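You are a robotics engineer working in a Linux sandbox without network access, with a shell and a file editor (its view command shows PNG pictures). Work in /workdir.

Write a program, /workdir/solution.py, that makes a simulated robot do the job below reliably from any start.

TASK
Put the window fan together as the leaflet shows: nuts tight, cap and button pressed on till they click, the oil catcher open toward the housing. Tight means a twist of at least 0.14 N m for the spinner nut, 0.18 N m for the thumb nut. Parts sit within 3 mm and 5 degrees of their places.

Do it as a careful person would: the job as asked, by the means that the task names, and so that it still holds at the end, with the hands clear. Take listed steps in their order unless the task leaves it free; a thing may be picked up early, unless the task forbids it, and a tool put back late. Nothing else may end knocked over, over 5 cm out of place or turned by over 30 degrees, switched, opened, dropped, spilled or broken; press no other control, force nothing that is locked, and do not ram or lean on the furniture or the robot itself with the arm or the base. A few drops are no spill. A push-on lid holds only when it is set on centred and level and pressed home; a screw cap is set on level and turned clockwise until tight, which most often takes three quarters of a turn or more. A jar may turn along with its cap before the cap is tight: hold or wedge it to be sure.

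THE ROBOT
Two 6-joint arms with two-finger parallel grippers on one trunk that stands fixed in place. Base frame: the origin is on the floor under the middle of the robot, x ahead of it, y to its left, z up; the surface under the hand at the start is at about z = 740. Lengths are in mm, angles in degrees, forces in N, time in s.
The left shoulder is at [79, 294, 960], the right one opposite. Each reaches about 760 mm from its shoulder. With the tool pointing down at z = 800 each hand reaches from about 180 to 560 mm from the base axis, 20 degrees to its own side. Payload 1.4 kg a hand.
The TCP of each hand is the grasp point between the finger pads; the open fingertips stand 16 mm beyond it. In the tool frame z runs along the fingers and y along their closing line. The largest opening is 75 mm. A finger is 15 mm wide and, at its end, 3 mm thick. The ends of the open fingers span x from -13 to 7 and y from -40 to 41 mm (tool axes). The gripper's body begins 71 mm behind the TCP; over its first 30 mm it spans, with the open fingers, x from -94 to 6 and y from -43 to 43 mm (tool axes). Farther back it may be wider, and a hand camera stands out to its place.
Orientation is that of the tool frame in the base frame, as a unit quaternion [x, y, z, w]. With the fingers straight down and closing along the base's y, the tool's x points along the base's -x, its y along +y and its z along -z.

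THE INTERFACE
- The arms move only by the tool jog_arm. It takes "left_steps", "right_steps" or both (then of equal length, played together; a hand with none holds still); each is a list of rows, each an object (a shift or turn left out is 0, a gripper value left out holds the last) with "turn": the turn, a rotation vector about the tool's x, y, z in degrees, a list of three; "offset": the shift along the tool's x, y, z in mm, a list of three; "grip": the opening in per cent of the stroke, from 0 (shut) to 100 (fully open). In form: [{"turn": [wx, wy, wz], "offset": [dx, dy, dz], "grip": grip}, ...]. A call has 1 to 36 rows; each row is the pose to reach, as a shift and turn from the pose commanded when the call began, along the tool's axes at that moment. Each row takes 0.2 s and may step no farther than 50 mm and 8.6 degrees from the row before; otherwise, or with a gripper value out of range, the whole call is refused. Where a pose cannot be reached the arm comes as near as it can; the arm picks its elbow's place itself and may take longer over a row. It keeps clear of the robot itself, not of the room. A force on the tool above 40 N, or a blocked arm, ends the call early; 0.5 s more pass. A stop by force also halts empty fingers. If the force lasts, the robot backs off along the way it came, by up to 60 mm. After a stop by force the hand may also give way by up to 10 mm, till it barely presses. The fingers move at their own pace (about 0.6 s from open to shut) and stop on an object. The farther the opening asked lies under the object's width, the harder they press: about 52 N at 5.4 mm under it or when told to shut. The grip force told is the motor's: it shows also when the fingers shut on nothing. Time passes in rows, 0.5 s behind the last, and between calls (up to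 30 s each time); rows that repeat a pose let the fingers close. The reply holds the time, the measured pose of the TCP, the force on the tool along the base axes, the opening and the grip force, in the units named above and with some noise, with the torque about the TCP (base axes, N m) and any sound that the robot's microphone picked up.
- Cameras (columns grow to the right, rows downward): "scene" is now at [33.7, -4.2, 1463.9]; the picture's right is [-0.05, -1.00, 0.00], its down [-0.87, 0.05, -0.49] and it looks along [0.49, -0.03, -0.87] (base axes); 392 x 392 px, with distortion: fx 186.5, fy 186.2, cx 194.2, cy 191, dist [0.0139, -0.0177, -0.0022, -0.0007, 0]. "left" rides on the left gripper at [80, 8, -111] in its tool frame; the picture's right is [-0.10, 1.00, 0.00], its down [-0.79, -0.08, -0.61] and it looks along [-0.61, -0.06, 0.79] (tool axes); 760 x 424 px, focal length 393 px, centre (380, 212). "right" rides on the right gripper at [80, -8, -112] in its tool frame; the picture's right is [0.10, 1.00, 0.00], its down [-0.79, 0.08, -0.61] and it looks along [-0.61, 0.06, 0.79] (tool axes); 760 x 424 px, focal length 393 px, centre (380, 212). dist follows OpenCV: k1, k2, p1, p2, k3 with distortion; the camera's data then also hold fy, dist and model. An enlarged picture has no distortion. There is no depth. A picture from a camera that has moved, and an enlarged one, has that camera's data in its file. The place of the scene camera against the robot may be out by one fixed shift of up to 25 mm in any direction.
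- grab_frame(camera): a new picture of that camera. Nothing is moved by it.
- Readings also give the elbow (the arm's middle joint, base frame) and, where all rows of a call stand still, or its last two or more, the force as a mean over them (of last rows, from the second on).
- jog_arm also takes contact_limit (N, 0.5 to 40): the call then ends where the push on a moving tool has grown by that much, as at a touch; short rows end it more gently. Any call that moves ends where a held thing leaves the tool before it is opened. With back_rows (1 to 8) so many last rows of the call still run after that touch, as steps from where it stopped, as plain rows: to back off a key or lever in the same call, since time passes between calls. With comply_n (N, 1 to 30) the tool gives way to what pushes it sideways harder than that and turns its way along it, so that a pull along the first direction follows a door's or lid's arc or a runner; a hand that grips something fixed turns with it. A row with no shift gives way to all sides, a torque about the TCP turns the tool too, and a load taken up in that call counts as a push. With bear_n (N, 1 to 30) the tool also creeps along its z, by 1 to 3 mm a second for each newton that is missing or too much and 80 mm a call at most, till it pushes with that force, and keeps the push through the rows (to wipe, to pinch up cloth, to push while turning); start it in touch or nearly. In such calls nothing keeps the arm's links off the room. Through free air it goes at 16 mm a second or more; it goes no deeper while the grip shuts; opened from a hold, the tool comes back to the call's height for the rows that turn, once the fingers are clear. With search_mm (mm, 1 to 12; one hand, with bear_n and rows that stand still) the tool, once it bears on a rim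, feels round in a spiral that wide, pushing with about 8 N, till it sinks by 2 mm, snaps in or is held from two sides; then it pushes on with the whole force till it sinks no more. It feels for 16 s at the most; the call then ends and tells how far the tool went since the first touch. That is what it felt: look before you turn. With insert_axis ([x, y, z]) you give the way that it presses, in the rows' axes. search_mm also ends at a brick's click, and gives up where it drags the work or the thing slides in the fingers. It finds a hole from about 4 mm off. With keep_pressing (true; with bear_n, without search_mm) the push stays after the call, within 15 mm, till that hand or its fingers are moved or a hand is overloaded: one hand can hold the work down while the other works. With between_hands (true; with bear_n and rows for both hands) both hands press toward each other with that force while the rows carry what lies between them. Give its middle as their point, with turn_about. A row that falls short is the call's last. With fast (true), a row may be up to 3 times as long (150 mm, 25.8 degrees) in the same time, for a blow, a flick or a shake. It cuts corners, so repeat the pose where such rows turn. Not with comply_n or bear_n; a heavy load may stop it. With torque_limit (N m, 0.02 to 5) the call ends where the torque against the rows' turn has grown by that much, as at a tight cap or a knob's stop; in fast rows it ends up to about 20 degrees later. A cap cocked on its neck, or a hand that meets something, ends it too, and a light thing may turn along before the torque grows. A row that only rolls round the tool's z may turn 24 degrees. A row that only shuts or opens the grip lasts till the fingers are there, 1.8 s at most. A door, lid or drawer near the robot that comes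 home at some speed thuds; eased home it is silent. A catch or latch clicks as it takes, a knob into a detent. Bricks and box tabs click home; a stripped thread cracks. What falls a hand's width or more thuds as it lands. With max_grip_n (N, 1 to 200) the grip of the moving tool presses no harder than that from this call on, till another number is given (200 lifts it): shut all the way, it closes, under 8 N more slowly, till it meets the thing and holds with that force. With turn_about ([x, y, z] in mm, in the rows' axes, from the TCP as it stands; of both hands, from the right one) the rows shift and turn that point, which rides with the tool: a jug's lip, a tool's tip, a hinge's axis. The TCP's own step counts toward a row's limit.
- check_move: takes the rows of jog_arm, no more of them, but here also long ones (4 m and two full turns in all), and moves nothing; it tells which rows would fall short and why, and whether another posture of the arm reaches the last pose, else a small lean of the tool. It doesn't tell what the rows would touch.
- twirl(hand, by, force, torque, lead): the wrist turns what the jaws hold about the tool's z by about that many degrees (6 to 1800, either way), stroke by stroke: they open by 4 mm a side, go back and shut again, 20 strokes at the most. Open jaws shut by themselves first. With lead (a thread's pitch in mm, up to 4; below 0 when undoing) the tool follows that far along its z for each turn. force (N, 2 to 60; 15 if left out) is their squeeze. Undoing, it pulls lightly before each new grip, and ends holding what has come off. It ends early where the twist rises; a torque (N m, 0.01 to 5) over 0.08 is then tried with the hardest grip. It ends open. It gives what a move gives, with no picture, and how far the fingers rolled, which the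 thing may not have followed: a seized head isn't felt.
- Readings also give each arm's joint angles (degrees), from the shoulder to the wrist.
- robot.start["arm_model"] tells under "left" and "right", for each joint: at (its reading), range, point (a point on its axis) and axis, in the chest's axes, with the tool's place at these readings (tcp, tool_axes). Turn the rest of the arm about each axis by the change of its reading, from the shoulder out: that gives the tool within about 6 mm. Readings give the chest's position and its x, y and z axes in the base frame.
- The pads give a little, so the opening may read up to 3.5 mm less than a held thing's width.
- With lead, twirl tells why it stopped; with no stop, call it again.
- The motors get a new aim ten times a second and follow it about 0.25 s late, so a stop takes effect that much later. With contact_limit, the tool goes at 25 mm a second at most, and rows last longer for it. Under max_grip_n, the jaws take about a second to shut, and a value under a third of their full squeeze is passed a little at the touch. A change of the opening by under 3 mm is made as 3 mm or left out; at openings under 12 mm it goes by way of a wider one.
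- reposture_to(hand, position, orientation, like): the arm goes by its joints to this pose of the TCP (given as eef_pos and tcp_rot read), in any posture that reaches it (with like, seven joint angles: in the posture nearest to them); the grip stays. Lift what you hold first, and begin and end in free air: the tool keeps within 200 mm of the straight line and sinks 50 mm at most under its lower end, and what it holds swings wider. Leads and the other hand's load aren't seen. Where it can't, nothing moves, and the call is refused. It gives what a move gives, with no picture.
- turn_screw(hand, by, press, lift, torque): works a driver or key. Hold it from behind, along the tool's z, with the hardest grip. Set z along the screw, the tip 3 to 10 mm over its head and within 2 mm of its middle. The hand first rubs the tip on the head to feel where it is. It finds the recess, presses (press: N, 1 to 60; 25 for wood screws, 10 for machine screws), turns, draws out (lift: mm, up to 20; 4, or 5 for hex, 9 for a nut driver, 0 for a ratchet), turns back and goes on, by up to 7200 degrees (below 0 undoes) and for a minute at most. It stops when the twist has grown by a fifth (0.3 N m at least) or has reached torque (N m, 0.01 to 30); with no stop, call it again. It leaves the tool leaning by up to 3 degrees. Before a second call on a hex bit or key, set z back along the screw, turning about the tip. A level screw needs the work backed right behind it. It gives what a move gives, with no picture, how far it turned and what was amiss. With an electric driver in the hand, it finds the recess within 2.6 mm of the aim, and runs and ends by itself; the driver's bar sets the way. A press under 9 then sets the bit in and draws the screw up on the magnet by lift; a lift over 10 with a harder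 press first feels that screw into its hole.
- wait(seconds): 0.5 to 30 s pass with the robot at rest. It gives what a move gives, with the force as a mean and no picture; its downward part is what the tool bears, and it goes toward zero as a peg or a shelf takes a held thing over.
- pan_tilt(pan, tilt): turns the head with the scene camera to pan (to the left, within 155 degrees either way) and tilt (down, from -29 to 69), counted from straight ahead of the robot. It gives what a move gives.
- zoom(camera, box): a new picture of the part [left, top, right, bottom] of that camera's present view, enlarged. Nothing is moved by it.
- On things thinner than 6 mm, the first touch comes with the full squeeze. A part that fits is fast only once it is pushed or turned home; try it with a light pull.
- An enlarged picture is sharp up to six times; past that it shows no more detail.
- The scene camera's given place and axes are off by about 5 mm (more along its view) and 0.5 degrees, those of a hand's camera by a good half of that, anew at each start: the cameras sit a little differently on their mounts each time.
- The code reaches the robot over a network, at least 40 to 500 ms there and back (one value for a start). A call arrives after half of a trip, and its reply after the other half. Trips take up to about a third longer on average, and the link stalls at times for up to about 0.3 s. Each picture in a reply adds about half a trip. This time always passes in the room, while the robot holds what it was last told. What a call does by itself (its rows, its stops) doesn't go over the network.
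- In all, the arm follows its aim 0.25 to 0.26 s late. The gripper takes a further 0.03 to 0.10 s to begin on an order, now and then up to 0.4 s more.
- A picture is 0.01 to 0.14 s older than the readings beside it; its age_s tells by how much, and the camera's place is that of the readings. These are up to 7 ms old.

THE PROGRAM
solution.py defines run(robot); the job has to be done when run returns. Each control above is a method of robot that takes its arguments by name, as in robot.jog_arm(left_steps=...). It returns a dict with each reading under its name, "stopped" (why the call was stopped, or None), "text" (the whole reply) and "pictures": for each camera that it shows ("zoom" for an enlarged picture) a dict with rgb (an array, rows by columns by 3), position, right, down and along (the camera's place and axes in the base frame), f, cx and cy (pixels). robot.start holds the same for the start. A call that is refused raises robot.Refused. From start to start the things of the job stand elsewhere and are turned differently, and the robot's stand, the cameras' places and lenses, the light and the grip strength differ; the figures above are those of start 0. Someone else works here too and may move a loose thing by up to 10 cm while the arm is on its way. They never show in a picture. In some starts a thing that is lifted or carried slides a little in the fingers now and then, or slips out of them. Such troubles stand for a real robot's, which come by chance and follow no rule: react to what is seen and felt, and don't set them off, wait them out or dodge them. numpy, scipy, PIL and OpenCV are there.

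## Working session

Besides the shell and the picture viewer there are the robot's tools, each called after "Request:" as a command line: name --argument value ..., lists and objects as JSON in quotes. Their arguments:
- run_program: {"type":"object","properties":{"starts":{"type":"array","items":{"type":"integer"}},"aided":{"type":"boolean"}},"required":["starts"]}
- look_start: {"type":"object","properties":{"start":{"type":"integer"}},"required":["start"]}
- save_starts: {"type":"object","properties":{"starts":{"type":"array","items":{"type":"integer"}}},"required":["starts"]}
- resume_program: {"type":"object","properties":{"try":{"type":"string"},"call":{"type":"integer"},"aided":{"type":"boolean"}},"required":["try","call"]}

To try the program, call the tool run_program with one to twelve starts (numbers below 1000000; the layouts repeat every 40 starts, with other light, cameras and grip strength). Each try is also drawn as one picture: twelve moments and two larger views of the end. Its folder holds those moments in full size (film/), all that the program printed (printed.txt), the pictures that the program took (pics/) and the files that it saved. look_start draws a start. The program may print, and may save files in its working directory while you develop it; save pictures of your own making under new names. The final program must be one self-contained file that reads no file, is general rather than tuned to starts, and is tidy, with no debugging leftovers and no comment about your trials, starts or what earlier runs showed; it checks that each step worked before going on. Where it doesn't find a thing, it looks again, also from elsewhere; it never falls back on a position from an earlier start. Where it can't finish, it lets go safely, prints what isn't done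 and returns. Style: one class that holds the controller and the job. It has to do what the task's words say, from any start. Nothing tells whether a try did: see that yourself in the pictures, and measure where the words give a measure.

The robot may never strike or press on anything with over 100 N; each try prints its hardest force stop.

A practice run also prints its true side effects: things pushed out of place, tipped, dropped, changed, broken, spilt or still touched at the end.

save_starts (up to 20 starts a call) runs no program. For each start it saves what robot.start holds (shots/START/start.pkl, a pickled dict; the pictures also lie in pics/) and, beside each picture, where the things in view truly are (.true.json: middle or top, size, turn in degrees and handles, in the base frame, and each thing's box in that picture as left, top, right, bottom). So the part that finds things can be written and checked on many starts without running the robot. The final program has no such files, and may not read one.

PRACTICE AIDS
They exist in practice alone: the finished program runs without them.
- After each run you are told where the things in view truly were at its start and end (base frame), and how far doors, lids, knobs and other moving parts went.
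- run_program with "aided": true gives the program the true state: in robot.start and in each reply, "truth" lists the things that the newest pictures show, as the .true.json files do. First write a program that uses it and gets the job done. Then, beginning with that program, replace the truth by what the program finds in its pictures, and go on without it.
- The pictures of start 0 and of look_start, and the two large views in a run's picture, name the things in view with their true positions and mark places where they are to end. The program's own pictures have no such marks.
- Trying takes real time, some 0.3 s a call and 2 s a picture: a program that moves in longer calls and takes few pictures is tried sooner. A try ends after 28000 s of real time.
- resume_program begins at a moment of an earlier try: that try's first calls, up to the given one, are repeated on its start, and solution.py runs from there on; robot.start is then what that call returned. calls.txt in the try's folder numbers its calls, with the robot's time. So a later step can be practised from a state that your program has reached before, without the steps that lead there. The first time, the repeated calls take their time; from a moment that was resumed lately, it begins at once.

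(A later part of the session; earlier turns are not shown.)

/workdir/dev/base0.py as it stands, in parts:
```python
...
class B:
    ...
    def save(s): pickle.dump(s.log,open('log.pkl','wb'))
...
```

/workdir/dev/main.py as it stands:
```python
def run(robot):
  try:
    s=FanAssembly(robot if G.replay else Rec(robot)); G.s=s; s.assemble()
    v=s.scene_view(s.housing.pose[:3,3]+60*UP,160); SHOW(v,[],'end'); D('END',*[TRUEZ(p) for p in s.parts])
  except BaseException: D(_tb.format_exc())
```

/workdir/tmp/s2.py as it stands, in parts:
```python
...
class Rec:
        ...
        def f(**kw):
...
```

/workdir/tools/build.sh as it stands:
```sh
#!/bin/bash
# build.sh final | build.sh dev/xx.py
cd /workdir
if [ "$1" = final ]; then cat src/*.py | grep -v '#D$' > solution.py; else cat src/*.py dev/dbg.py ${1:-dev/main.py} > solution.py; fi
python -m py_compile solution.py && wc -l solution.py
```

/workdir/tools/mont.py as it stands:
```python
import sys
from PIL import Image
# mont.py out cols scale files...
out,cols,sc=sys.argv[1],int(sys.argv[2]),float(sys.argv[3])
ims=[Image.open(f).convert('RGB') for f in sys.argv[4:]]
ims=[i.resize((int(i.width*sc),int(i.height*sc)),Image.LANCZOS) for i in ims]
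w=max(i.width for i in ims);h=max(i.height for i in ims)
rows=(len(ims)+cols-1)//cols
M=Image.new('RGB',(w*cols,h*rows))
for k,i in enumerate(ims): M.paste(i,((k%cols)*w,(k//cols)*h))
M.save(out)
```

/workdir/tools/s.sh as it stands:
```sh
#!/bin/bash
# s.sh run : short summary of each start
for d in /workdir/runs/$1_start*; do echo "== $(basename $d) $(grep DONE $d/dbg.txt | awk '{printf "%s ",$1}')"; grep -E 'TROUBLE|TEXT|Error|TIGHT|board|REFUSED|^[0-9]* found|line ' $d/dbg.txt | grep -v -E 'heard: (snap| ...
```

View /workdir/runs/026_start32/film.png

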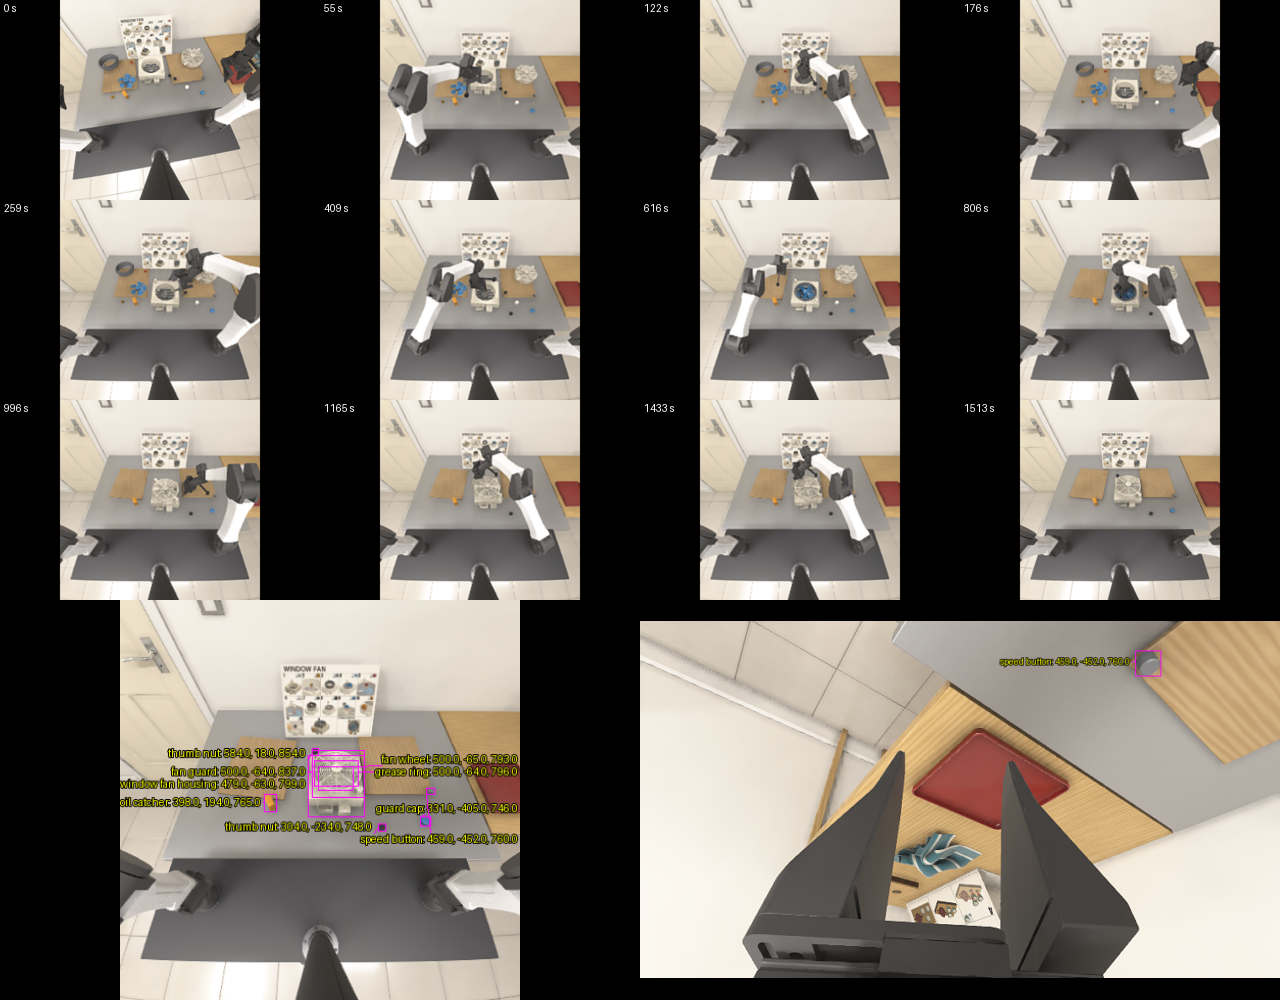

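```bash
cd /workdir; ls runs/026_start32; head -5 runs/026_start32/calls.txt | cut -c1-250; grep -n -v jog_arm runs/026_start32/calls.txt | tail -150 | cut -c1-60 | awk '{printf "%s | ", $0} END{print ""}' | cut -c1-6000; ls runs/026_start32/pics | tail -4; cat tools/replay.py
```

```text
calls.txt
film
film.png
pics
printed.txt
solution.py
1 1.3 s pan_tilt
2 1.6 s grab_frame
3 4.8 s jog_arm
4 8.2 s jog_arm
5 8.4 s grab_frame
112:112 232.0 s zoom | 113:113 232.8 s grab_frame | 114:114 233.2 s zoom | 115:115 233.5 s zoom | 116:116 233.8 s zoom | 117:117 234.2 s zoom | 118:118 234.6 s zoom | 119:119 234.9 s zoom | 120:120 235.3 s zoom | 121:121 236.7 s zoom | 124:124 250.8 s grab_frame | 127:127 259.4 s grab_frame | 130:130 270.3 s grab_frame | 133:133 282.3 s zoom | 136:136 293.6 s grab_frame | 139:139 303.7 s grab_frame | 141:141 309.3 s grab_frame | 145:145 323.2 s zoom | 148:148 332.7 s zoom | 153:153 341.2 s zoom | 163:163 367.6 s zoom | 171:171 380.0 s zoom | 172:172 380.5 s zoom | 175:175 390.1 s wait | 176:176 390.4 s grab_frame | 177:177 390.7 s zoom | 183:183 398.4 s grab_frame | 184:184 398.7 s zoom | 202:202 426.3 s grab_frame | 203:203 426.7 s zoom | 206:206 437.2 s wait | 207:207 437.4 s grab_frame | 218:218 453.6 s grab_frame | 219:219 454.3 s zoom | 223:223 467.7 s grab_frame | 227:227 472.5 s grab_frame | 243:243 498.0 s grab_frame | 246:246 504.0 s zoom | 251:251 512.6 s grab_frame | 252:252 513.2 s zoom | 255:255 523.5 s wait | 256:256 523.7 s grab_frame | 258:258 526.0 s grab_frame | 273:273 549.1 s grab_frame | 286:286 583.3 s zoom | 287:287 584.0 s grab_frame | 288:288 584.3 s zoom | 289:289 584.7 s zoom | 290:290 585.0 s zoom | 291:291 585.4 s zoom | 292:292 585.8 s zoom | 293:293 586.1 s zoom | 294:294 586.5 s zoom | 295:295 587.7 s zoom | 298:298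 604.3 s wait | 299:299 604.5 s zoom | 308:308 618.3 s zoom | 309:309 618.8 s zoom | 312:312 629.9 s grab_frame | 313:313 630.2 s zoom | 317:317 635.2 s grab_frame | 318:318 635.5 s zoom | 326:326 647.3 s grab_frame | 327:327 647.7 s zoom | 332:332 666.1 s zoom | 340:340 678.5 s zoom | 341:341 679.0 s zoom | 344:344 689.3 s grab_frame | 345:345 689.7 s zoom | 347:347 692.0 s grab_frame | 348:348 692.4 s zoom | 361:361 715.1 s grab_frame | 362:362 715.4 s zoom | 365:365 724.6 s wait | 366:366 724.9 s grab_frame | 367:367 725.3 s zoom | 452:452 914.6 s reposture_to | 453:453 915.5 s reposture_to | 465:465 932.7 s grab_frame | 466:466 933.1 s zoom | 469:469 942.6 s wait | 470:470 942.9 s grab_frame | 478:478 955.3 s grab_frame | 479:479 956.0 s zoom | 482:482 965.3 s grab_frame | 483:483 965.8 s zoom | 484:484 966.3 s zoom | 486:486 968.5 s grab_frame | 487:487 969.0 s zoom | 488:488 969.5 s zoom | 502:502 989.4 s grab_frame | 505:505 996.1 s zoom | 511:511 1005.9 s zoom | 512:512 1006.4 s zoom | 515:515 1016.7 s wait | 516:516 1016.9 s grab_frame | 517:517 1017.3 s zoom | 522:522 1023.7 s grab_frame | 523:523 1024.1 s zoom | 540:540 1052.2 s grab_frame | 541:541 1052.6 s zoom | 546:546 1071.4 s grab_frame | 547:547 1071.8 s zoom | 580:580 1143.1 s grab_frame | 581:581 1143.4 s zoom | 583:583 1147.1 s grab_frame | 584:584 1147.4 s zoom | 586:586 1152.3 s grab_frame | 587:587 1152.7 s zoom | 672:672 1332.5 s reposture_to | 673:673 1333.4 s reposture_to | 700:700 1378.1 s reposture_to | 701:701 1379.1 s reposture_to | 719:719 1406.4 s reposture_to | 720:720 1407.3 s reposture_to | 743:743 1441.9 s reposture_to | 744:744 1442.8 s reposture_to | 759:759 1477.0 s grab_frame | 760:760 1477.4 s zoom | 762:762 1480.4 s grab_frame | 763:763 1480.8 s zoom | 765:765 1485.6 s grab_frame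 | 766:766 1486.0 s zoom | 769:769 1490.5 s grab_frame | 770:770 1490.9 s zoom | 773:773 1500.8 s grab_frame | 774:774 1501.2 s zoom | 775:775 1501.5 s zoom | 776:776 1501.9 s zoom | 777:777 1502.2 s zoom | 778:778 1502.6 s zoom | 779:779 1502.9 s zoom | 780:780 1503.3 s zoom | 781:781 1504.6 s zoom | 782:782 1505.8 s grab_frame | 783:783 1506.1 s zoom | 784:784 1506.5 s zoom | 785:785 1506.8 s zoom | 786:786 1507.2 s zoom | 787:787 1507.6 s zoom | 788:788 1507.9 s zoom | 789:789 1508.3 s zoom | 790:790 1510.2 s grab_frame | 791:791 1510.5 s zoom | 792:792 1510.9 s zoom | 793:793 1511.3 s zoom | 794:794 1511.6 s zoom | 795:795 1512.0 s zoom | 796:796 1512.3 s zoom | 797:797 1512.7 s zoom | 
853_zoom.json
853_zoom.png
854_zoom.json
854_zoom.png
# replay.py rundir [stop call] : runs ./solution.py (or SOL=) on the logged replies; debug goes to tmp/rp
import sys,pickle,os,cv2,numpy as np
class End(BaseException): pass
def entries(run):
    with open(run+'/log.pkl','rb') as f:
        while True:
            try: yield pickle.load(f)
            except (EOFError,pickle.UnpicklingError): return
def unpack(r):
    for v in r['pictures'].values(): v['rgb']=cv2.imdecode(np.frombuffer(v['rgb'],np.uint8),1) if isinstance(v['rgb'],bytes) else v['rgb']
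    return r
def replay(run,stop=10**9,sol=None,show=True):
    g={}; sol=sol or os.environ.get('SOL','/workdir/solution.py'); exec(compile(open(sol).read(),sol,'exec'),g); G=g['G']; G.replay=True; G.show=show; G.dir='/workdir/tmp/rp'; os.system('rm -rf /workdir/tmp/rp; mkdir -p /workdir/tmp/rp'); it=entries(run)
    class R:
        class Refused(Exception): pass
        start=unpack(next(it)[2])
        def __getattr__(s,name):
            def f(**kw):
                G.n+=1; e=next(it,None)
                if e is None or e[0]!=name or G.n>stop: print('replay ends at',G.n,name,e and e[0]); raise End()
                if isinstance(e[2],str): raise s.Refused(e[2])
                g['_note'](e[2]); return unpack(e[2])
            return f
    g['_note'](R.start)
    try: g['run'](R())
    except End: pass
    return g
if __name__=='__main__': replay(sys.argv[1],*map(int,sys.argv[2:]))
```

```bash
cd /workdir && ls runs/026_start32/pics/*.png | tail -48 | xargs -n1 basename | tr '\n' ' '; sed -n '540,772p' runs/026_start32/calls.txt | awk '{printf "%s:%d%s ", $1, $2, ($4=="jog_arm"?"":"/"substr($4,1,3))}'; grep -v -E 'jog_arm$|zoom$|grab_frame$|wait$' runs/026_start32/calls.txt | head -30
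```

```text
562_zoom.png 566_right.png 567_zoom.png 572_right.png 573_zoom.png 591_right.png 592_zoom.png 597_left.png 598_zoom.png 632_right.png 633_zoom.png 635_right.png 636_zoom.png 638_right.png 639_zoom.png 816_left.png 817_zoom.png 819_left.png 820_zoom.png 822_left.png 823_zoom.png 826_left.png 827_zoom.png 830_scene.png 831_zoom.png 832_zoom.png 833_zoom.png 834_zoom.png 835_zoom.png 836_zoom.png 837_zoom.png 838_zoom.png 839_scene.png 840_zoom.png 841_zoom.png 842_zoom.png 843_zoom.png 844_zoom.png 845_zoom.png 846_zoom.png 847_scene.png 848_zoom.png 849_zoom.png 850_zoom.png 851_zoom.png 852_zoom.png 853_zoom.png 854_zoom.png 540:1052/gra 541:1052/zoo 542:1057 543:1062 544:1066 545:1071 546:1071/gra 547:1071/zoo 548:1073 549:1075 550:1077 551:1078 552:1080 553:1083 554:1084 555:1087 556:1088 557:1091 558:1092 559:1095 560:1097 561:1099 562:1101 563:1102 564:1105 565:1106 566:1109 567:1110 568:1113 569:1115 570:1116 571:1117 572:1119 573:1120 574:1121 575:1124 576:1129 577:1133 578:1138 579:1142 580:1143/gra 581:1143/zoo 582:1146 583:1147/gra 584:1147/zoo 585:1152 586:1152/gra 587:1152/zoo 588:1155 589:1156 590:1158 591:1160 592:1162 593:1163 594:1164 595:1166 596:1169 597:1170 598:1173 599:1174 600:1176 601:1179 602:1180 603:1183 604:1185 605:1188 606:1189 607:1192 608:1194 609:1196 610:1198 611:1201 612:1202 613:1205 614:1207 615:1210 616:1211 617:1214 618:1215 619:1219 620:1220 621:1221 622:1224 623:1226 624:1229 625:1231 626:1232 627:1235 628:1236 629:1240 630:1241 631:1244 632:1245 633:1249 634:1250 635:1253 636:1255 637:1258 638:1259 639:1262 640:1264 641:1267 642:1268 643:1269 644:1273 645:1274 646:1277 647:1279 648:1283 649:1284 650:1287 651:1288 652:1291 653:1293 654:1296 655:1297 656:1299 657:1300 658:1304 659:1305 660:1308 661:1309 662:1311 663:1314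 664:1316 665:1319 666:1320 667:1323 668:1324 669:1328 670:1329 671:1331 672:1332/rep 673:1333/rep 674:1334 675:1336 676:1337 677:1339 678:1340 679:1341 680:1343 681:1344 682:1345 683:1347 684:1348 685:1349 686:1351 687:1352 688:1353 689:1355 690:1356 691:1359 692:1360 693:1361 694:1363 695:1366 696:1367 697:1370 698:1372 699:1377 700:1378/rep 701:1379/rep 702:1380 703:1382 704:1384 705:1385 706:1386 707:1388 708:1389 709:1390 710:1392 711:1393 712:1394 713:1396 714:1397 715:1399 716:1401 717:1403 718:1405 719:1406/rep 720:1407/rep 721:1408 722:1410 723:1411 724:1413 725:1414 726:1415 727:1417 728:1418 729:1419 730:1421 731:1422 732:1423 733:1425 734:1426 735:1427 736:1429 737:1431 738:1433 739:1434 740:1435 741:1437 742:1440 743:1441/rep 744:1442/rep 745:1444 746:1445 747:1447 748:1449 749:1450 750:1451 751:1453 752:1454 753:1455 754:1458 755:1463 756:1467 757:1472 758:1476 759:1477/gra 760:1477/zoo 761:1480 762:1480/gra 763:1480/zoo 764:1485 765:1485/gra 766:1486/zoo 767:1488 768:1490 769:1490/gra 770:1490/zoo 771:1496 772:1500 1 1.3 s pan_tilt
452 914.6 s reposture_to
453 915.5 s reposture_to
672 1332.5 s reposture_to
673 1333.4 s reposture_to
700 1378.1 s reposture_to
701 1379.1 s reposture_to
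719 1406.4 s reposture_to
720 1407.3 s reposture_to
743 1441.9 s reposture_to
744 1442.8 s reposture_to
```

```bash
cd /workdir && cat src/e_arm.py
```

```text
# ---------------------------------------------------------------- the controller and the job

PARKED = np.array([60.0, -12.0, 92.0, 82.0, 0.0, 0.0])
ON_TABLE, FAN_PLAY = (30, 30, 0.01, 0.01, 0.01, 5), (1.2, 1.2, 1.2, 0.2, 0.2, 0.6)
NO_LOAD, BEARING = np.zeros(6), np.array([0, 0, -1.5, 0, 0, 0])
FULL_LEAD = FRICTION_LAG + BACKLASH
HOVER = 35  # mm over a grasp, from where the hand looks at the part
SEATED = 3.5  # mm that a fitted part may seem to lie over its seat
ATTEMPTS = 6  # troubles after which a step is given up
TIGHTER = 0.25  # N m beyond what the task asks, as the joints' friction blurs the torque
AIMS = ((0, 0, 0), (0, 0, 0), (0, 2.5, 0), (0, -2.5, 0), (2, 0, 0), (-2, 0, 0), (0, 5, 0), (0, -5, 0))  # about a seat
JIGGLES = (1.2, 2.0, 3.0, 3.5, 4.0, 4.5)  # N
SIGHTING_NOISE = np.array([0.6, 0.6, 0.5, 0.1, 0.1, 0.12])


def require(condition, trouble):
    if not condition:
        raise RuntimeError(trouble)


def push(force, twist=0.0):
    """A load: a force (N) and a torque about the upright (N m)."""
    return np.r_[force, twist * UP]


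class FanAssembly:
    """Finds the parts, calibrates the arms on the housing and puts the fan together."""

    def __init__(self, robot):
        self.robot = robot
        self.arms = [Record(hand=hand, errors=USUAL_ERRORS.copy(), sightings=[], links=np.zeros(6), lead=np.zeros(6),
                            bias=np.zeros(6), strain=np.zeros(6), mishaps=[], aim_known=True, held=None, grasp=None)
                     for hand in SIDE]
        self.clicks, self.fan_lost = 0, False
        self.read(robot.start)
        for arm in self.arms:
            arm.aim, arm.planned, arm.first = arm.reading, arm.links, arm.links
        self.housing, self.parts, self.boards = fan_housing(), fan_parts(), []
        trunk = add_solid(new_shape(), np.concatenate([corners((-200, -430, 700), (x, 430, z))
                                                       for x, z in ((180, 870), (168, 888))]))
        self.fixtures = [Record(pose=np.eye(4), shape=add_solid(trunk, corners((-200, -60, 875), (60, 60, 1500))))]
        self.scene = self.overview = self.chart = None
        self.head_turns = itertools.cycle(((0, 60), (0, 50), (15, 60), (-15, 60), (0, 68)))

    # ------------------------------------------------------------ talking to the robot

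    def call(self, control, **arguments):
        try:
            reply = getattr(self.robot, control)(**arguments)
        except self.robot.Refused as refusal:
            raise RuntimeError(f"the robot refused a call ({refusal})") from refusal
        self.read(reply)
        return reply

    def read(self, reply):
        self.clicks += bool(re.search(r"heard:.*(snap|click)", reply["text"]))
        for arm in self.arms:
            if arm.hand + "_eef_pos" in reply:
                arm.reading = pose(reply[arm.hand + "_eef_pos"],
                                   Rotation.from_quat(reply[arm.hand + "_tcp_rot"]).as_matrix())
                arm.joints = arm_joints(arm.hand, arm.reading)[0]
                arm.links = np.clip(arm.links, arm.joints - BACKLASH, arm.joints + BACKLASH)
                arm.opening, arm.posture = reply[arm.hand + "_grip_width"], list(reply[arm.hand + "_joint angles"])
                arm.tool, arm.twist = self.tool_at(arm, arm.links), reply[arm.hand + "_wrist_torque"][2]
                if arm.held:
                    arm.held.pose = arm.tool @ arm.grasp

    # ------------------------------------------------------------ moving

    @staticmethod
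    def tool_at(arm, links):
        return true_tool(arm.hand, links + sag(arm.hand, links), arm.errors)

    @staticmethod
    def reach(arm, tools):
        """The joint angles for true tool poses, sag aside, and how many degrees they keep from their limits."""
        joints, spare = arm_joints(arm.hand, inverse(base_error(arm.hand, arm.errors)) @ tools)
        joints = joints - arm.errors[:6]
        return joints, np.minimum(spare + 3, np.minimum(joints - JOINT_LOW, JOINT_HIGH - joints).min(-1))

    def links_for(self, arm, tool, elbow=38):
        """The links' angles for a tool pose. A stretched arm sways, so the elbow stays bent and the tool leans out."""
        joints = self.reach(arm, tool)[0]
        links = joints - sag(arm.hand, joints)
        if links[2] < elbow:
            links += (elbow - links[2]) * np.array([0, -0.5, 1, -0.5, 0, 0])
            miss = carry(tool, PAD_POINT) - carry(self.tool_at(arm, links), PAD_POINT)
            rates = np.radians(1000 * self.levers(arm, links)[[0, 1, 3], :3])
            links[[0, 1, 3]] += np.linalg.lstsq(rates.T, miss * 20 / max(20, np.linalg.norm(miss)), rcond=0.05)[0]
        return np.clip(links, JOINT_LOW + 1 - arm.errors[:6].clip(max=0), JOINT_HIGH - 1 - arm.errors[:6].clip(0))

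    def rest(self, arm):
        """Has the arm aim at where it stands: after a stop, the pose that it was last told isn't known."""
        arm.aim, arm.planned = arm.reading, arm.links
        arm.lead, arm.bias, arm.strain = np.zeros((3, 6))
        try:
            self.call("reposture_to", hand=arm.hand, position=arm.aim[:3, 3].tolist(), like=arm.posture,
                      orientation=Rotation.from_matrix(arm.aim[:3, :3]).as_quat().tolist())
            arm.aim_known = True
        except RuntimeError:
            arm.aim_known = False

    def drive(self, arm, commands, opening=None, **options):
        """Commands one set of joint angles after another; tells whether they were played without a stop by twist."""
        poses, stride = [arm.aim], 2 if "fast" in options else 1
        for joints in commands:
            last, T = poses[-1], arm_frames(arm.hand, np.clip(joints, JOINT_LOW + (0, 0, 11, 0, 0, 0), JOINT_HIGH))[-1]
            step = to_six(inverse(last) @ T)
            count = 1 + int(max(np.linalg.norm(step[:3]) / 45, np.linalg.norm(step[3:]) / 6.5) / stride)
            poses += [between(last, T, (k + 1) / count) for k in range(count)]
        for batch in np.array_split(poses[1:], 1 + (len(poses) - 2) * stride // 24):
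            steps = [to_six(inverse(arm.aim) @ T) for T in batch]
            rows = [{"offset": step[:3].tolist(), "turn": step[3:].tolist()} for step in steps]
            if opening is not None:
                rows[0]["grip"] = float(np.clip(100 * opening / STROKE, 0, 100))
            reply = self.call("jog_arm", **{arm.hand + "_steps": rows}, **options)
            arm.aim = arm.aim @ from_six(steps[-1])
            if "robot's body" in reply["text"]:
                self.fixtures[0].pose = shift(6, 0, 4) @ self.fixtures[0].pose
            if reply["stopped"] or "out of reach" in reply["text"]:
                for each in self.arms:
                    self.rest(each)
                require("torque_limit" in options and reply["stopped"], "the arm was stopped on its way")
                return False
        if not arm.aim_known:
            self.rest(arm)
        return True

    @staticmethod
    def levers(arm, links):
        frames = arm_frames(arm.hand, links + arm.errors[:6])
        return jacobian(frames, carry(frames[-1], PAD_POINT))

    def strains(self, arm, links):
        """Turns a load that the fingertips put on something into how far the joints' aims must run ahead."""
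        return SERVO_GIVE[:, None] * self.levers(arm, links)

    def follow(self, arm, path, load=NO_LOAD, opening=None, **options):
        """Leads the links along a path, ahead of their friction, and ends with a load on what the tool touches."""
        strain, commands = self.strains(arm, path[-1]) @ (load + push(UP * (arm.held.weight if arm.held else 0))), []
        for links, part in zip(path, np.linspace(0, 1, len(path) + 1)[1:]):
            arm.lead = np.clip(arm.lead + 5 * (links - arm.planned), -FULL_LEAD, FULL_LEAD)
            arm.planned = links
            commands.append(links + arm.lead + arm.bias + arm.strain + part * (strain - arm.strain))
        moved = np.ptp([arm.links, *path], axis=0) > 0.8
        arm.links, arm.strain = np.where(moved, path[-1] - 30 * arm.lead, arm.links), strain
        return self.drive(arm, commands + commands[-1:], opening, **options)

    def move(self, arm, goal, load=NO_LOAD, pace=8.0, opening=None):
        """Takes the tool along a straight line, by `pace` mm a row."""
        start = self.tool_at(arm, arm.planned)
        step = to_six(inverse(start) @ goal)
        count = 2 + int(max(np.linalg.norm(step[:3]) / pace, np.linalg.norm(step[3:]) / 5.5))
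        self.follow(arm, [self.links_for(arm, between(start, goal, (k + 1) / count)) for k in range(count)],
                    load, opening)

    def trim(self, arm):
        """Shifts the aims of the joints against what they fell short by, for the tool's further way down."""
        miss = arm.planned - arm.links
        idle = np.abs(self.links_for(arm, shift(z=-4) @ arm.tool) - arm.links) < np.abs(miss)
        turn_back = idle & (miss * arm.lead < 0) & (np.abs(miss) > 0.12)
        arm.lead = np.where(turn_back, np.sign(miss) * FULL_LEAD, arm.lead)
        arm.bias = (arm.bias + 0.6 * miss * ~turn_back).clip(-3, 3)

    def settle(self, arm, goal, across, upright, points=PAD_POINT):
        """Takes the tool to a pose in free air, till some points that ride on it are no farther off than so many mm."""
        for _ in range(5):
            miss = carry(arm.tool, points) - carry(goal, points)
            if np.linalg.norm(miss / (across, across, upright), axis=-1).max() < 1:
                return
            self.move(arm, goal, pace=5)
            self.trim(arm)
            D("  settle", (carry(arm.tool, PAD_POINT) - carry(goal, PAD_POINT)).round(1), arm.planned - arm.links, level=2)  #D
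        require(np.linalg.norm(carry(arm.tool, PAD_POINT) - carry(goal, PAD_POINT)) < upright + 6,
                "the hand doesn't get to its place")

    def grip(self, arm, opening, squeeze=200):
        self.drive(arm, [arm.planned + arm.lead + arm.bias + arm.strain] * 3, opening, max_grip_n=squeeze)

    def obstacles(self, *without):
        things = [self.housing, *self.boards, *self.parts, *self.fixtures]
        return [thing for thing in things if thing.pose is not None and not any(thing is other for other in without)]

    @staticmethod
    def balls(arm):
        if not arm.held:
            return gripper_balls(arm.opening)
        points = carry(arm.grasp, arm.held.body[::1 + len(arm.held.body) // 160 | 1])
        return np.r_[gripper_balls(arm.opening), np.c_[points, np.ones(len(points))]]

    def ways_up(self, arm, tool):
        """Ever higher ways off a tool pose, as the links' angles at their corners; far out, they draw the arm in."""
        inward = (arm_base(arm.hand) - tool[:3, 3]) * (1, 1, 0)
        pull = unit(inward) * np.clip(np.linalg.norm(inward) - 400, 0, 130)
        for offsets in ([], [30 * UP], [70 * UP], [40 * UP, 80 * UP + pull], [120 * UP], [70 * UP, 120 * UP + pull],
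                        [90 * UP, 180 * UP + pull]):
            yield [self.links_for(arm, pose(offset) @ tool, 38 if offset[2] < 75 else 45) for offset in offsets]

    def route(self, arm, goal):
        """A path to a far pose that rises at either end as much as the things on the way ask for."""
        start, things, balls = self.tool_at(arm, arm.planned), self.obstacles(arm.held), self.balls(arm)
        gaps = clearance(np.array([start, goal]), balls, things, 30) - 3
        ups, downs, best = list(self.ways_up(arm, start)), list(self.ways_up(arm, goal)), (-np.inf, None)
        for up, down in sorted(itertools.product(range(len(ups)), repeat=2), key=sum):
            stops = [arm.planned, *ups[up], *downs[down][::-1], self.links_for(arm, goal)]
            path = np.concatenate([np.linspace(p, q, 2 + int(np.abs((q - p) / (2.5, 2.5, 3, 4, 4, 5)).max()))[1:]
                                   for p, q in zip(stops, stops[1:])])
            bend = sag(arm.hand, path.mean(0))
            tools = np.array([true_tool(arm.hand, links + bend, arm.errors) for links in path])
            apart = np.linalg.norm(tools[:, None, :2, 3] - (start[:2, 3], goal[:2, 3]), axis=2)
            spare = (clearance(tools, balls, things, 26) - (gaps + 0.3 * apart).min(1).clip(max=25)).min()
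            if spare > best[0] + 1:
                best = spare, path
            if spare > -1:
                break
        if best[0] < -2: D("TIGHT travel", best[0], gaps)  #D
        return best[1]

    def travel(self, arm, goal, opening=None):
        """Takes the tool to a far pose; the fingers move halfway, where they are clear of all things."""
        arm.bias, path = np.zeros(6), self.route(arm, goal)
        if opening is not None and abs(opening - arm.opening) > 3 and len(path) > 1:
            self.follow(arm, path[:len(path) // 2])
            path = path[len(path) // 2:]
        self.follow(arm, path, opening=opening)
        if path[-5:, 2].min() < 43:
            self.call("wait", seconds=1.5)

    def park(self, *arms):
        for arm in arms or self.arms:
            parked = PARKED * (SIDE[arm.hand], 1, 1, 1, 1, 1)
            if np.abs(arm.planned - parked).max() > 3:
                self.travel(arm, self.tool_at(arm, parked))

    def go_alone(self, arm, goal, opening):
        """Takes the other arm out of the way, and this one to a far pose."""
        self.park(*(other for other in self.arms if other is not arm))
        self.travel(arm, goal, opening)
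```

```bash
cd /workdir && d=runs/026_start32/pics; python3 tools/mont.py tmp/m.png 3 0.66 $d/597_left.png $d/632_right.png $d/638_right.png $d/816_left.png $d/817_zoom.png $d/819_left.png $d/822_left.png $d/826_left.png $d/838_zoom.png; tools/build.sh
```

```text
2179 solution.py
```

View /workdir/tmp/m.png

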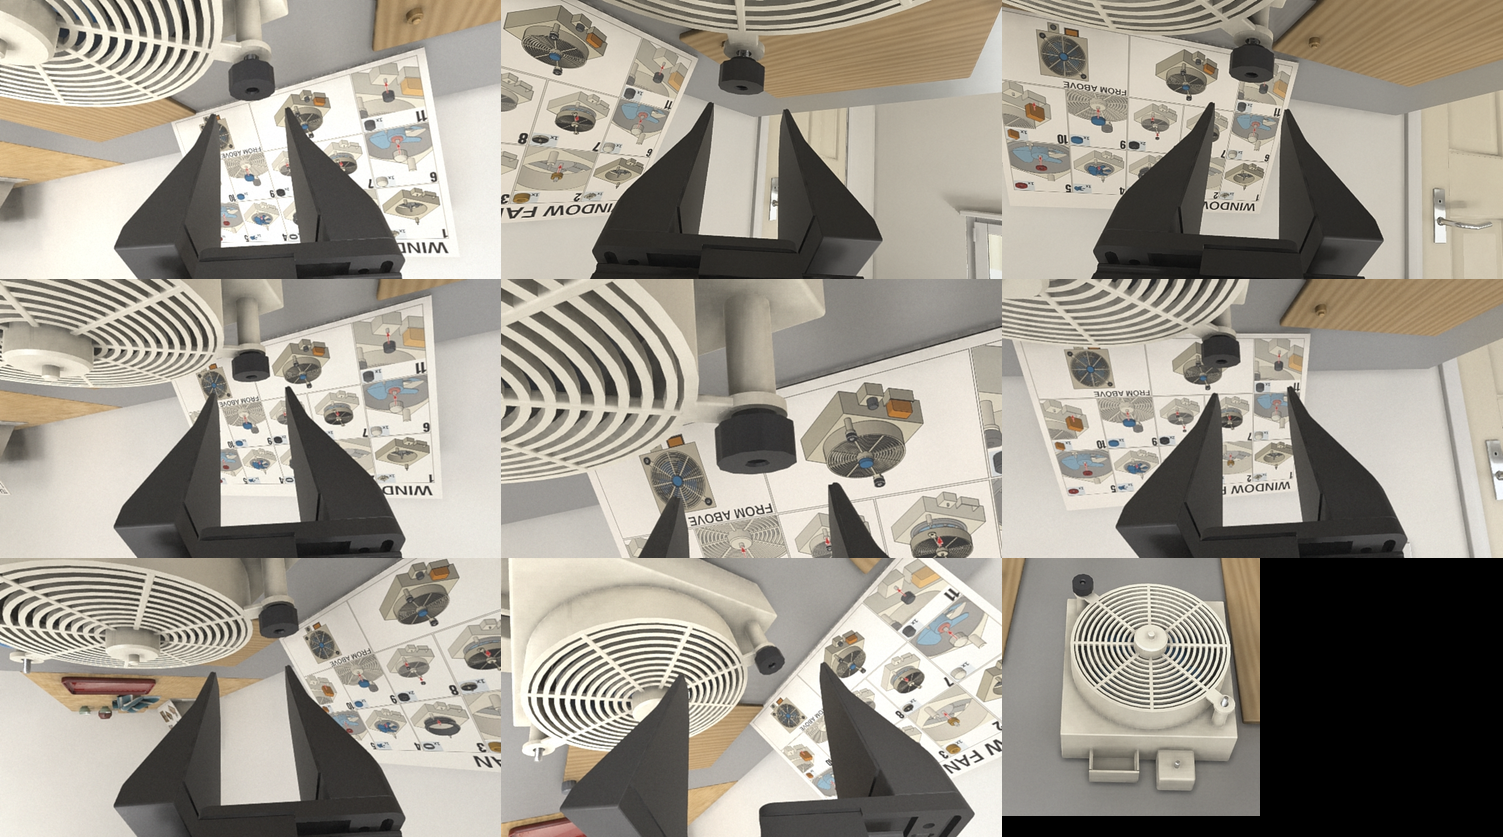

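Request:
run_program --starts '[32,72]' --aided true

```text
start 32: the program ran to its end; ended at 1954 s after 1008 calls; force stops 0; side effects: none; picture: runs/027_start32/film.png
truly, at the start (base frame, mm): window fan housing middle [600.0, -33.0, 799.0], turned -93.0 degrees; brass spacer middle [403.0, 298.0, 746.0], turned 168.0 degrees; grease ring middle [738.0, 326.0, 775.0], turned 59.0 degrees; fan wheel middle [527.0, 181.0, 765.0], turned -90.0 degrees; fan guard middle [682.0, -418.0, 780.0], turned -3.0 degrees; oil catcher middle [398.0, 194.0, 765.0], turned -152.0 degrees; spinner nut middle [397.0, -296.0, 753.0], turned -21.0 degrees; thumb nut middle [529.0, -181.0, 752.0], turned -101.0 degrees; thumb nut middle [486.0, -216.0, 758.0], turned -167.0 degrees; guard cap middle [331.0, -405.0, 746.0], turned 43.0 degrees; speed button middle [459.0, -452.0, 760.0], turned -164.0 degrees; fan guard board middle [614.0, -330.0, 745.0], turned -90.0 degrees
truly, at the end (base frame, mm): window fan housing middle [446.0, -42.0, 799.0], turned -92.0 degrees; grease ring middle [467.0, -43.0, 796.0], turned 28.0 degrees; fan wheel middle [467.0, -45.0, 793.0], turned -111.0 degrees; fan guard middle [467.0, -44.0, 837.0], turned 88.0 degrees; oil catcher middle [350.0, 1.0, 775.0], turned -93.0 degrees; spinner nut middle [467.0, -43.0, 826.0], turned 158.0 degrees; thumb nut middle [381.0, -123.0, 854.0], turned -138.0 degrees; thumb nut middle [553.0, 37.0, 854.0], turned 175.0 degrees; guard cap middle [467.0, -44.0, 867.0], turned -119.0 degrees; speed button middle [337.0, -74.0, 786.0], turned -15.0 degrees
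The fan is put together.

start 72: the program ran to its end; ended at 1697 s after 924 calls; force stops 0; side effects: none; picture: runs/027_start72/film.png
truly, at the start (base frame, mm): window fan housing middle [600.0, -33.0, 799.0], turned -93.0 degrees; brass spacer middle [403.0, 298.0, 746.0], turned 168.0 degrees; grease ring middle [738.0, 326.0, 775.0], turned 59.0 degrees; fan wheel middle [527.0, 181.0, 765.0], turned -90.0 degrees; red washer middle [724.0, 135.0, 760.0], turned -90.0 degrees; fan guard middle [682.0, -418.0, 780.0], turned -3.0 degrees; oil catcher middle [398.0, 194.0, 765.0], turned -152.0 degrees; spinner nut middle [397.0, -296.0, 753.0], turned -21.0 degrees; thumb nut middle [529.0, -181.0, 752.0], turned -101.0 degrees; thumb nut middle [486.0, -216.0, 758.0], turned -167.0 degrees; guard cap middle [331.0, -405.0, 746.0], turned 43.0 degrees; speed button middle [459.0, -452.0, 760.0], turned -164.0 degrees; fan wheel board middle [614.0, 240.0, 751.0], turned -90.0 degrees
truly, at the end (base frame, mm): window fan housing middle [450.0, -41.0, 799.0], turned -93.0 degrees; grease ring middle [471.0, -42.0, 796.0], turned -10.0 degrees; fan wheel middle [472.0, -44.0, 793.0], turned -113.0 degrees; fan guard middle [471.0, -43.0, 837.0], turned 87.0 degrees; oil catcher middle [354.0, 3.0, 775.0], turned -94.0 degrees; spinner nut middle [471.0, -42.0, 826.0], turned 166.0 degrees; thumb nut middle [383.0, -121.0, 854.0], turned -126.0 degrees; thumb nut middle [558.0, 36.0, 854.0], turned -179.0 degrees; guard cap middle [471.0, -43.0, 867.0], turned -110.0 degrees; speed button middle [340.0, -70.0, 786.0], turned 74.0 degrees
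The fan is put together.
```

```bash
cd /workdir && ls runs/026_start32/film; python3 - <<'EOF'
from PIL import Image
import glob
fs=sorted(glob.glob('/workdir/runs/026_start32/film/*.png'))
print([(f.split('/')[-1],Image.open(f).size) for f in fs][-7:])
ims=[Image.open(f) for f in fs if 'end' not in f][8:12]
W=ims[0].size[0]
out=Image.new('RGB',(4*380,400))
for k,im in enumerate(ims):
    s=im.size[0]/392
    out.paste(im.crop([int(v*s) for v in (165,125,260,225)]).resize((380,400),Image.LANCZOS),(k*380,0))
out.save('/workdir/tmp/m.png')
EOF
tools/s.sh 027 130 12 | grep -v END; awk '/DONE fan guard/{on=1} /DONE thumb/{on=0} on' runs/027_start32/dbg.txt | grep -v -E 'settle|options|free' | cut -c1-150 | head -90
```

```text
00_0s.png
01_55s.png
02_122s.png
03_176s.png
04_259s.png
05_409s.png
06_616s.png
07_806s.png
08_996s.png
09_1165s.png
10_1433s.png
11_1513s.png
[('05_409s.png', (640, 400)), ('06_616s.png', (640, 400)), ('07_806s.png', (640, 400)), ('08_996s.png', (640, 400)), ('09_1165s.png', (640, 400)), ('10_1433s.png', (640, 400)), ('11_1513s.png', (640, 400))]
== 027_start32 195 264 292 365 517 551 750 870 899 971 1004 
220 TROUBLE the hand doesn't get to its place
908 TROUBLE it isn't where it was
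== 027_start72 194 225 254 352 482 512 688 824 856 889 920 
551 DONE fan guard T[0,1,0]/0/88 t 1079.00
551 plan thumb nut 10.43 direct 10.43 pick 1.17 place 6.63 True
551   way right [0. 0. 11.] 35 [5. 37. 111. 10. -27. -47.] [31. 60. 43. 46. -19. -29.]
554 inspect thumb nut 0.95 [ 498.1 -224. 758.6] tilt 0 dir 23 yaw 0.0 | err [ 1.7 -1.7 0.6] tilt 0 yaw -167.0
559  gripped 25.40 [0.9 0.7 -0.7 -0.1 0.2 0.1]
561 held thumb nut 0.94 [0.31 0.08 1.35 0.07 -0.29 -0.22] 25.40
562 watch 0.94 [456.5 -49.2 804.5] tilt 0 dir -146 yaw -92.0 | err [ 0.2 -0.1 5.5] tilt 0 yaw -92.0
567  seat using 0.92 60 [0.1 -0.3 -0.6 -0.1] guard 0.91 277 [0.5 0.4 -1.3 -0.1] part 0.90 [-0. -0. 0. -0. 0.1 0. ]
571  seat using 0.82 65 [0.6 0.3 0. -0.1] guard 0.91 292 [0.7 0.2 -0.3 -0.1] part 0.91 [0. -0. 0. 0. 0. 0.]
576   lower 10.10 5.60 [0.3 0.5 5.6 0.1 0.2 -0.2] T[0,1,5]/0/-159
578   on 3.31 1.78 T[0,1,5]/0/-158
583  seat using 0.86 34 [-0.1 1.6 1.7 0.2] guard 0.88 264 [0.1 1.6 0.5 0.1] part 0.93 [0.4 -0.5 2.8 -0.9 0.2 0. ]
583  gap [0. -0.1 4.8] 0.19 T[0,1,5]/0/-158
583 stroke left 10 35.01
589  seat using 0.90 78 [1.3 0.6 -0.4 -0.4] guard 0.85 371 [1.1 0.5 -1.3 -0.2] part 0.96 [0.5 0.8 0.1 -0. 0.2 -0. ]
589  gap [-0.2 -0. 4.9] 0.23 T[0,1,5]/0/-158
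595.   spin 90 True -5.14 0.01 2.03 T[0,1,5]/0/112
601.   spin 180 True -0.69 0.08 4.89 T[0,1,4]/0/21
606.   spin 270 True -1.63 0.04 2.84 T[0,1,4]/0/-68
611.   spin 360 True -0.03 0.07 3.04 T[0,1,4]/0/-157
616.   spin 450 True 0.07 0.07 1.23 T[0,1,4]/0/114
621.   spin 540 True -0.64 0.06 -1.45 T[0,1,3]/0/25
626.   spin 630 True 0.02 0.02 1.71 T[0,1,3]/0/-64
631.   spin 720 True 0.07 0.07 0.61 T[0,1,3]/0/-154
635.   spin 810 True -2.89 0.03 1.84 T[0,1,3]/0/121
640.   spin 900 True 0.06 0.06 1.56 T[-1,1,2]/0/34
645.   spin 990 True -2.09 0.08 -0.04 T[-1,1,2]/0/-55
650.   spin 1080 True -1.32 0.09 1.61 T[-1,1,2]/0/-143
655.   spin 1170 True 0.08 0.08 1.95 T[-1,1,2]/0/128
659.   spin 1260 True 0.02 0.02 1.13 T[-1,1,2]/0/38
663.   spin 1350 True -2.24 0.07 0.66 T[-1,1,1]/0/-49
667.   spin 1440 True 0.03 0.03 1.38 T[-1,1,1]/0/-140
671.   spin 1530 True 0.05 0.05 0.65 T[-1,1,1]/0/129
676.   spin 1620 True 0.10 0.10 -3.98 T[-1,1,1]/0/38
681.   spin 1710 True -1.16 0.05 -1.34 T[-1,0,0]/0/-53
685.   spin 1800 True 0.09 0.09 -0.26 T[-1,0,0]/0/-142
689.   spin 1890 True -1.40 0.03 -1.21 T[-1,0,0]/0/129
693.   spin 1980 True -0.95 0.05 1.05 T[0,0,0]/0/40
697.   spin 2070 True 0.05 0.05 1.14 T[0,0,-1]/0/-47
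701.   spin 2160 True -1.20 0.05 -0.09 T[0,0,-1]/0/-137
707 TEXT ['stopped in row 7 (left hand): the torque grew by the amount asked; the commanded pose is now the measured one']
709.   spin 2210 False -0.09 0.01 -2.53 T[0,0,-1]/0/-164
715   tighten 2 0.14 0.14 T[0,0,-1]/0/-165
716   tighten 4 0.15 0.15 T[0,0,-1]/0/-167
717   tighten 6 0.21 0.21 T[0,0,-1]/0/-168
718   tighten 8 0.15 0.15 T[0,0,-1]/0/-168
719   tighten 10 0.15 0.15 T[0,0,-1]/0/-168
720   tighten 12 0.19 0.19 T[0,0,-1]/0/-169
721   tighten 14 0.26 0.26 T[0,0,-1]/0/-171
722   tighten 16 0.31 0.31 T[0,0,-1]/0/-172
723   tighten 18 0.26 0.26 T[0,0,-1]/0/-174
724   tighten 20 0.26 0.26 T[0,0,-1]/0/-175
730 TEXT ['stopped in row 2 (left hand): the torque grew by the amount asked; the commanded pose is now the measured one']
732.   spin 2210 False -0.05 0.08 -0.67 T[0,0,-1]/0/-175
738   tighten 2 0.22 0.22 T[0,0,-1]/0/-176
739   tighten 4 0.32 0.32 T[0,0,-1]/0/-177
740   tighten 6 0.32 0.32 T[0,0,-1]/0/-179
741   tighten 8 0.32 0.32 T[0,0,-1]/0/179
742   tighten 10 0.35 0.35 T[0,0,-1]/0/177
743   tighten 12 0.42 0.42 T[0,0,-1]/0/176
744   tighten 14 0.37 0.37 T[0,0,-1]/0/175
745   tighten 16 0.47 0.47 T[0,0,-1]/0/175
750  seat using 0.95 90 [1.4 0.1 -1.2 -0.4] guard 0.83 400 [1.7 -0.5 -1.7 -0.2] part 0.90 [0.9 0.7 -0.8 0.6 -0. -0. ]
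750  gap [-0.1 0.2 -0.7] 0.68 T[0,0,-1]/0/175
```

View /workdir/tmp/m.png

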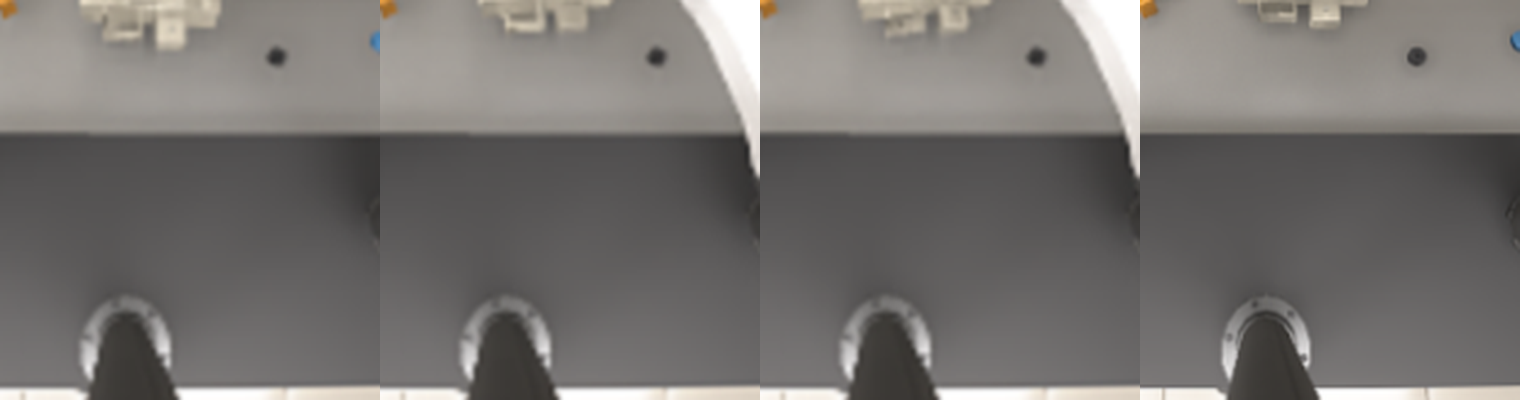

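```bash
cd /workdir && cat > solution.py <<'EOF'
def run(robot):
    print(robot.start["text"][:1500])
    r = robot.grab_frame(camera="scene")
    print([(t["name"], t["centre"], t["yaw"]) for t in r.get("truth", ()) if "hous" in t["name"] or "thumb" in t["name"]])
EOF
```

```text
(no output)
```

Request:
resume_program --try "026_start32" --call 574 --aided true

```text
start 32: the program ran to its end; ended at 1122 s after 1 calls; force stops 0; side effects: none; picture: runs/028_start32/film.png
truly, at the start (base frame, mm): window fan housing middle [600.0, -33.0, 799.0], turned -93.0 degrees; brass spacer middle [403.0, 298.0, 746.0], turned 168.0 degrees; grease ring middle [738.0, 326.0, 775.0], turned 59.0 degrees; fan wheel middle [527.0, 181.0, 765.0], turned -90.0 degrees; fan guard middle [682.0, -418.0, 780.0], turned -3.0 degrees; oil catcher middle [398.0, 194.0, 765.0], turned -152.0 degrees; spinner nut middle [397.0, -296.0, 753.0], turned -21.0 degrees; thumb nut middle [529.0, -181.0, 752.0], turned -101.0 degrees; thumb nut middle [486.0, -216.0, 758.0], turned -167.0 degrees; guard cap middle [331.0, -405.0, 746.0], turned 43.0 degrees; speed button middle [459.0, -452.0, 760.0], turned -164.0 degrees; fan guard board middle [614.0, -330.0, 745.0], turned -90.0 degrees
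truly, at the end (base frame, mm): window fan housing middle [466.0, -59.0, 799.0], turned -84.0 degrees; brass spacer middle [487.0, -57.0, 772.0], turned 162.0 degrees; grease ring middle [488.0, -57.0, 796.0], turned 2.0 degrees; fan wheel middle [487.0, -58.0, 793.0], turned -114.0 degrees; fan guard middle [486.0, -58.0, 837.0], turned 96.0 degrees; oil catcher middle [398.0, 194.0, 765.0], turned -152.0 degrees; thumb nut middle [304.0, -234.0, 748.0], turned -79.0 degrees; guard cap middle [331.0, -405.0, 746.0], turned 43.0 degrees; speed button middle [459.0, -452.0, 760.0], turned -164.0 degrees; fan wheel board middle [601.0, 265.0, 751.0], turned -96.0 degrees; leaflet middle [875.0, -45.0, 873.0], turned -90.0 degrees; fan guard board middle [614.0, -330.0, 745.0], turned -90.0 degrees
t: 1121.9
left_eef_pos: [536.3, 54.4, 859.7]
left_tcp_rot: [-0.12, 0.963, 0.077, 0.227]
left_contact_force: [-5.9, -1.8, -2.4]
left_mean force: [-5.78, -1.76, -4.0]
left_wrist_torque: [0.72, -0.46, -0.45]
left_grip_width: 44.9
left_grasp_force: 0.0
left_joint angles: [31.3, 59.9, 0.0, 42.5, 61.7, 113.0, 42.2]
left_elbow: [271.9, 171.1, 1091.9]
right_eef_pos: [173.9, -497.6, 1077.4]
right_tcp_rot: [0.494, 0.855, -0.078, 0.137]
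right_contact_force: [0.0, -0.6, 0.4]
right_mean force: [0.35, -0.27, 0.41]
right_wrist_torque: [-0.05, -0.03, 0.06]
right_grip_width: 35.3
right_grasp_force: 0.1
right_joint angles: [-60.1, -12.2, 0.0, 92.2, 81.8, 89.9, -0.1]
right_elbow: [41.9, -269.0, 1217.8]
left joints allow a turn about the tool's z of: [30.0, -70.0]
chest position: [-0.0, 0.1, 959.9]
chest axes: [[1.0, 0.0, 0.0001], [0.0, 1.0, 0.0001], [-0.0001, -0.0001, 1.0]]
head pan, tilt: [0.0, 60.1]
[('window fan housing', [466.0, -59.0, 800.0], -84.0), ('thumb nut', [304.0, -234.0, 748.0], -79.0), ('thumb nut', [560.0, 35.0, 859.0], -161.0)]
```

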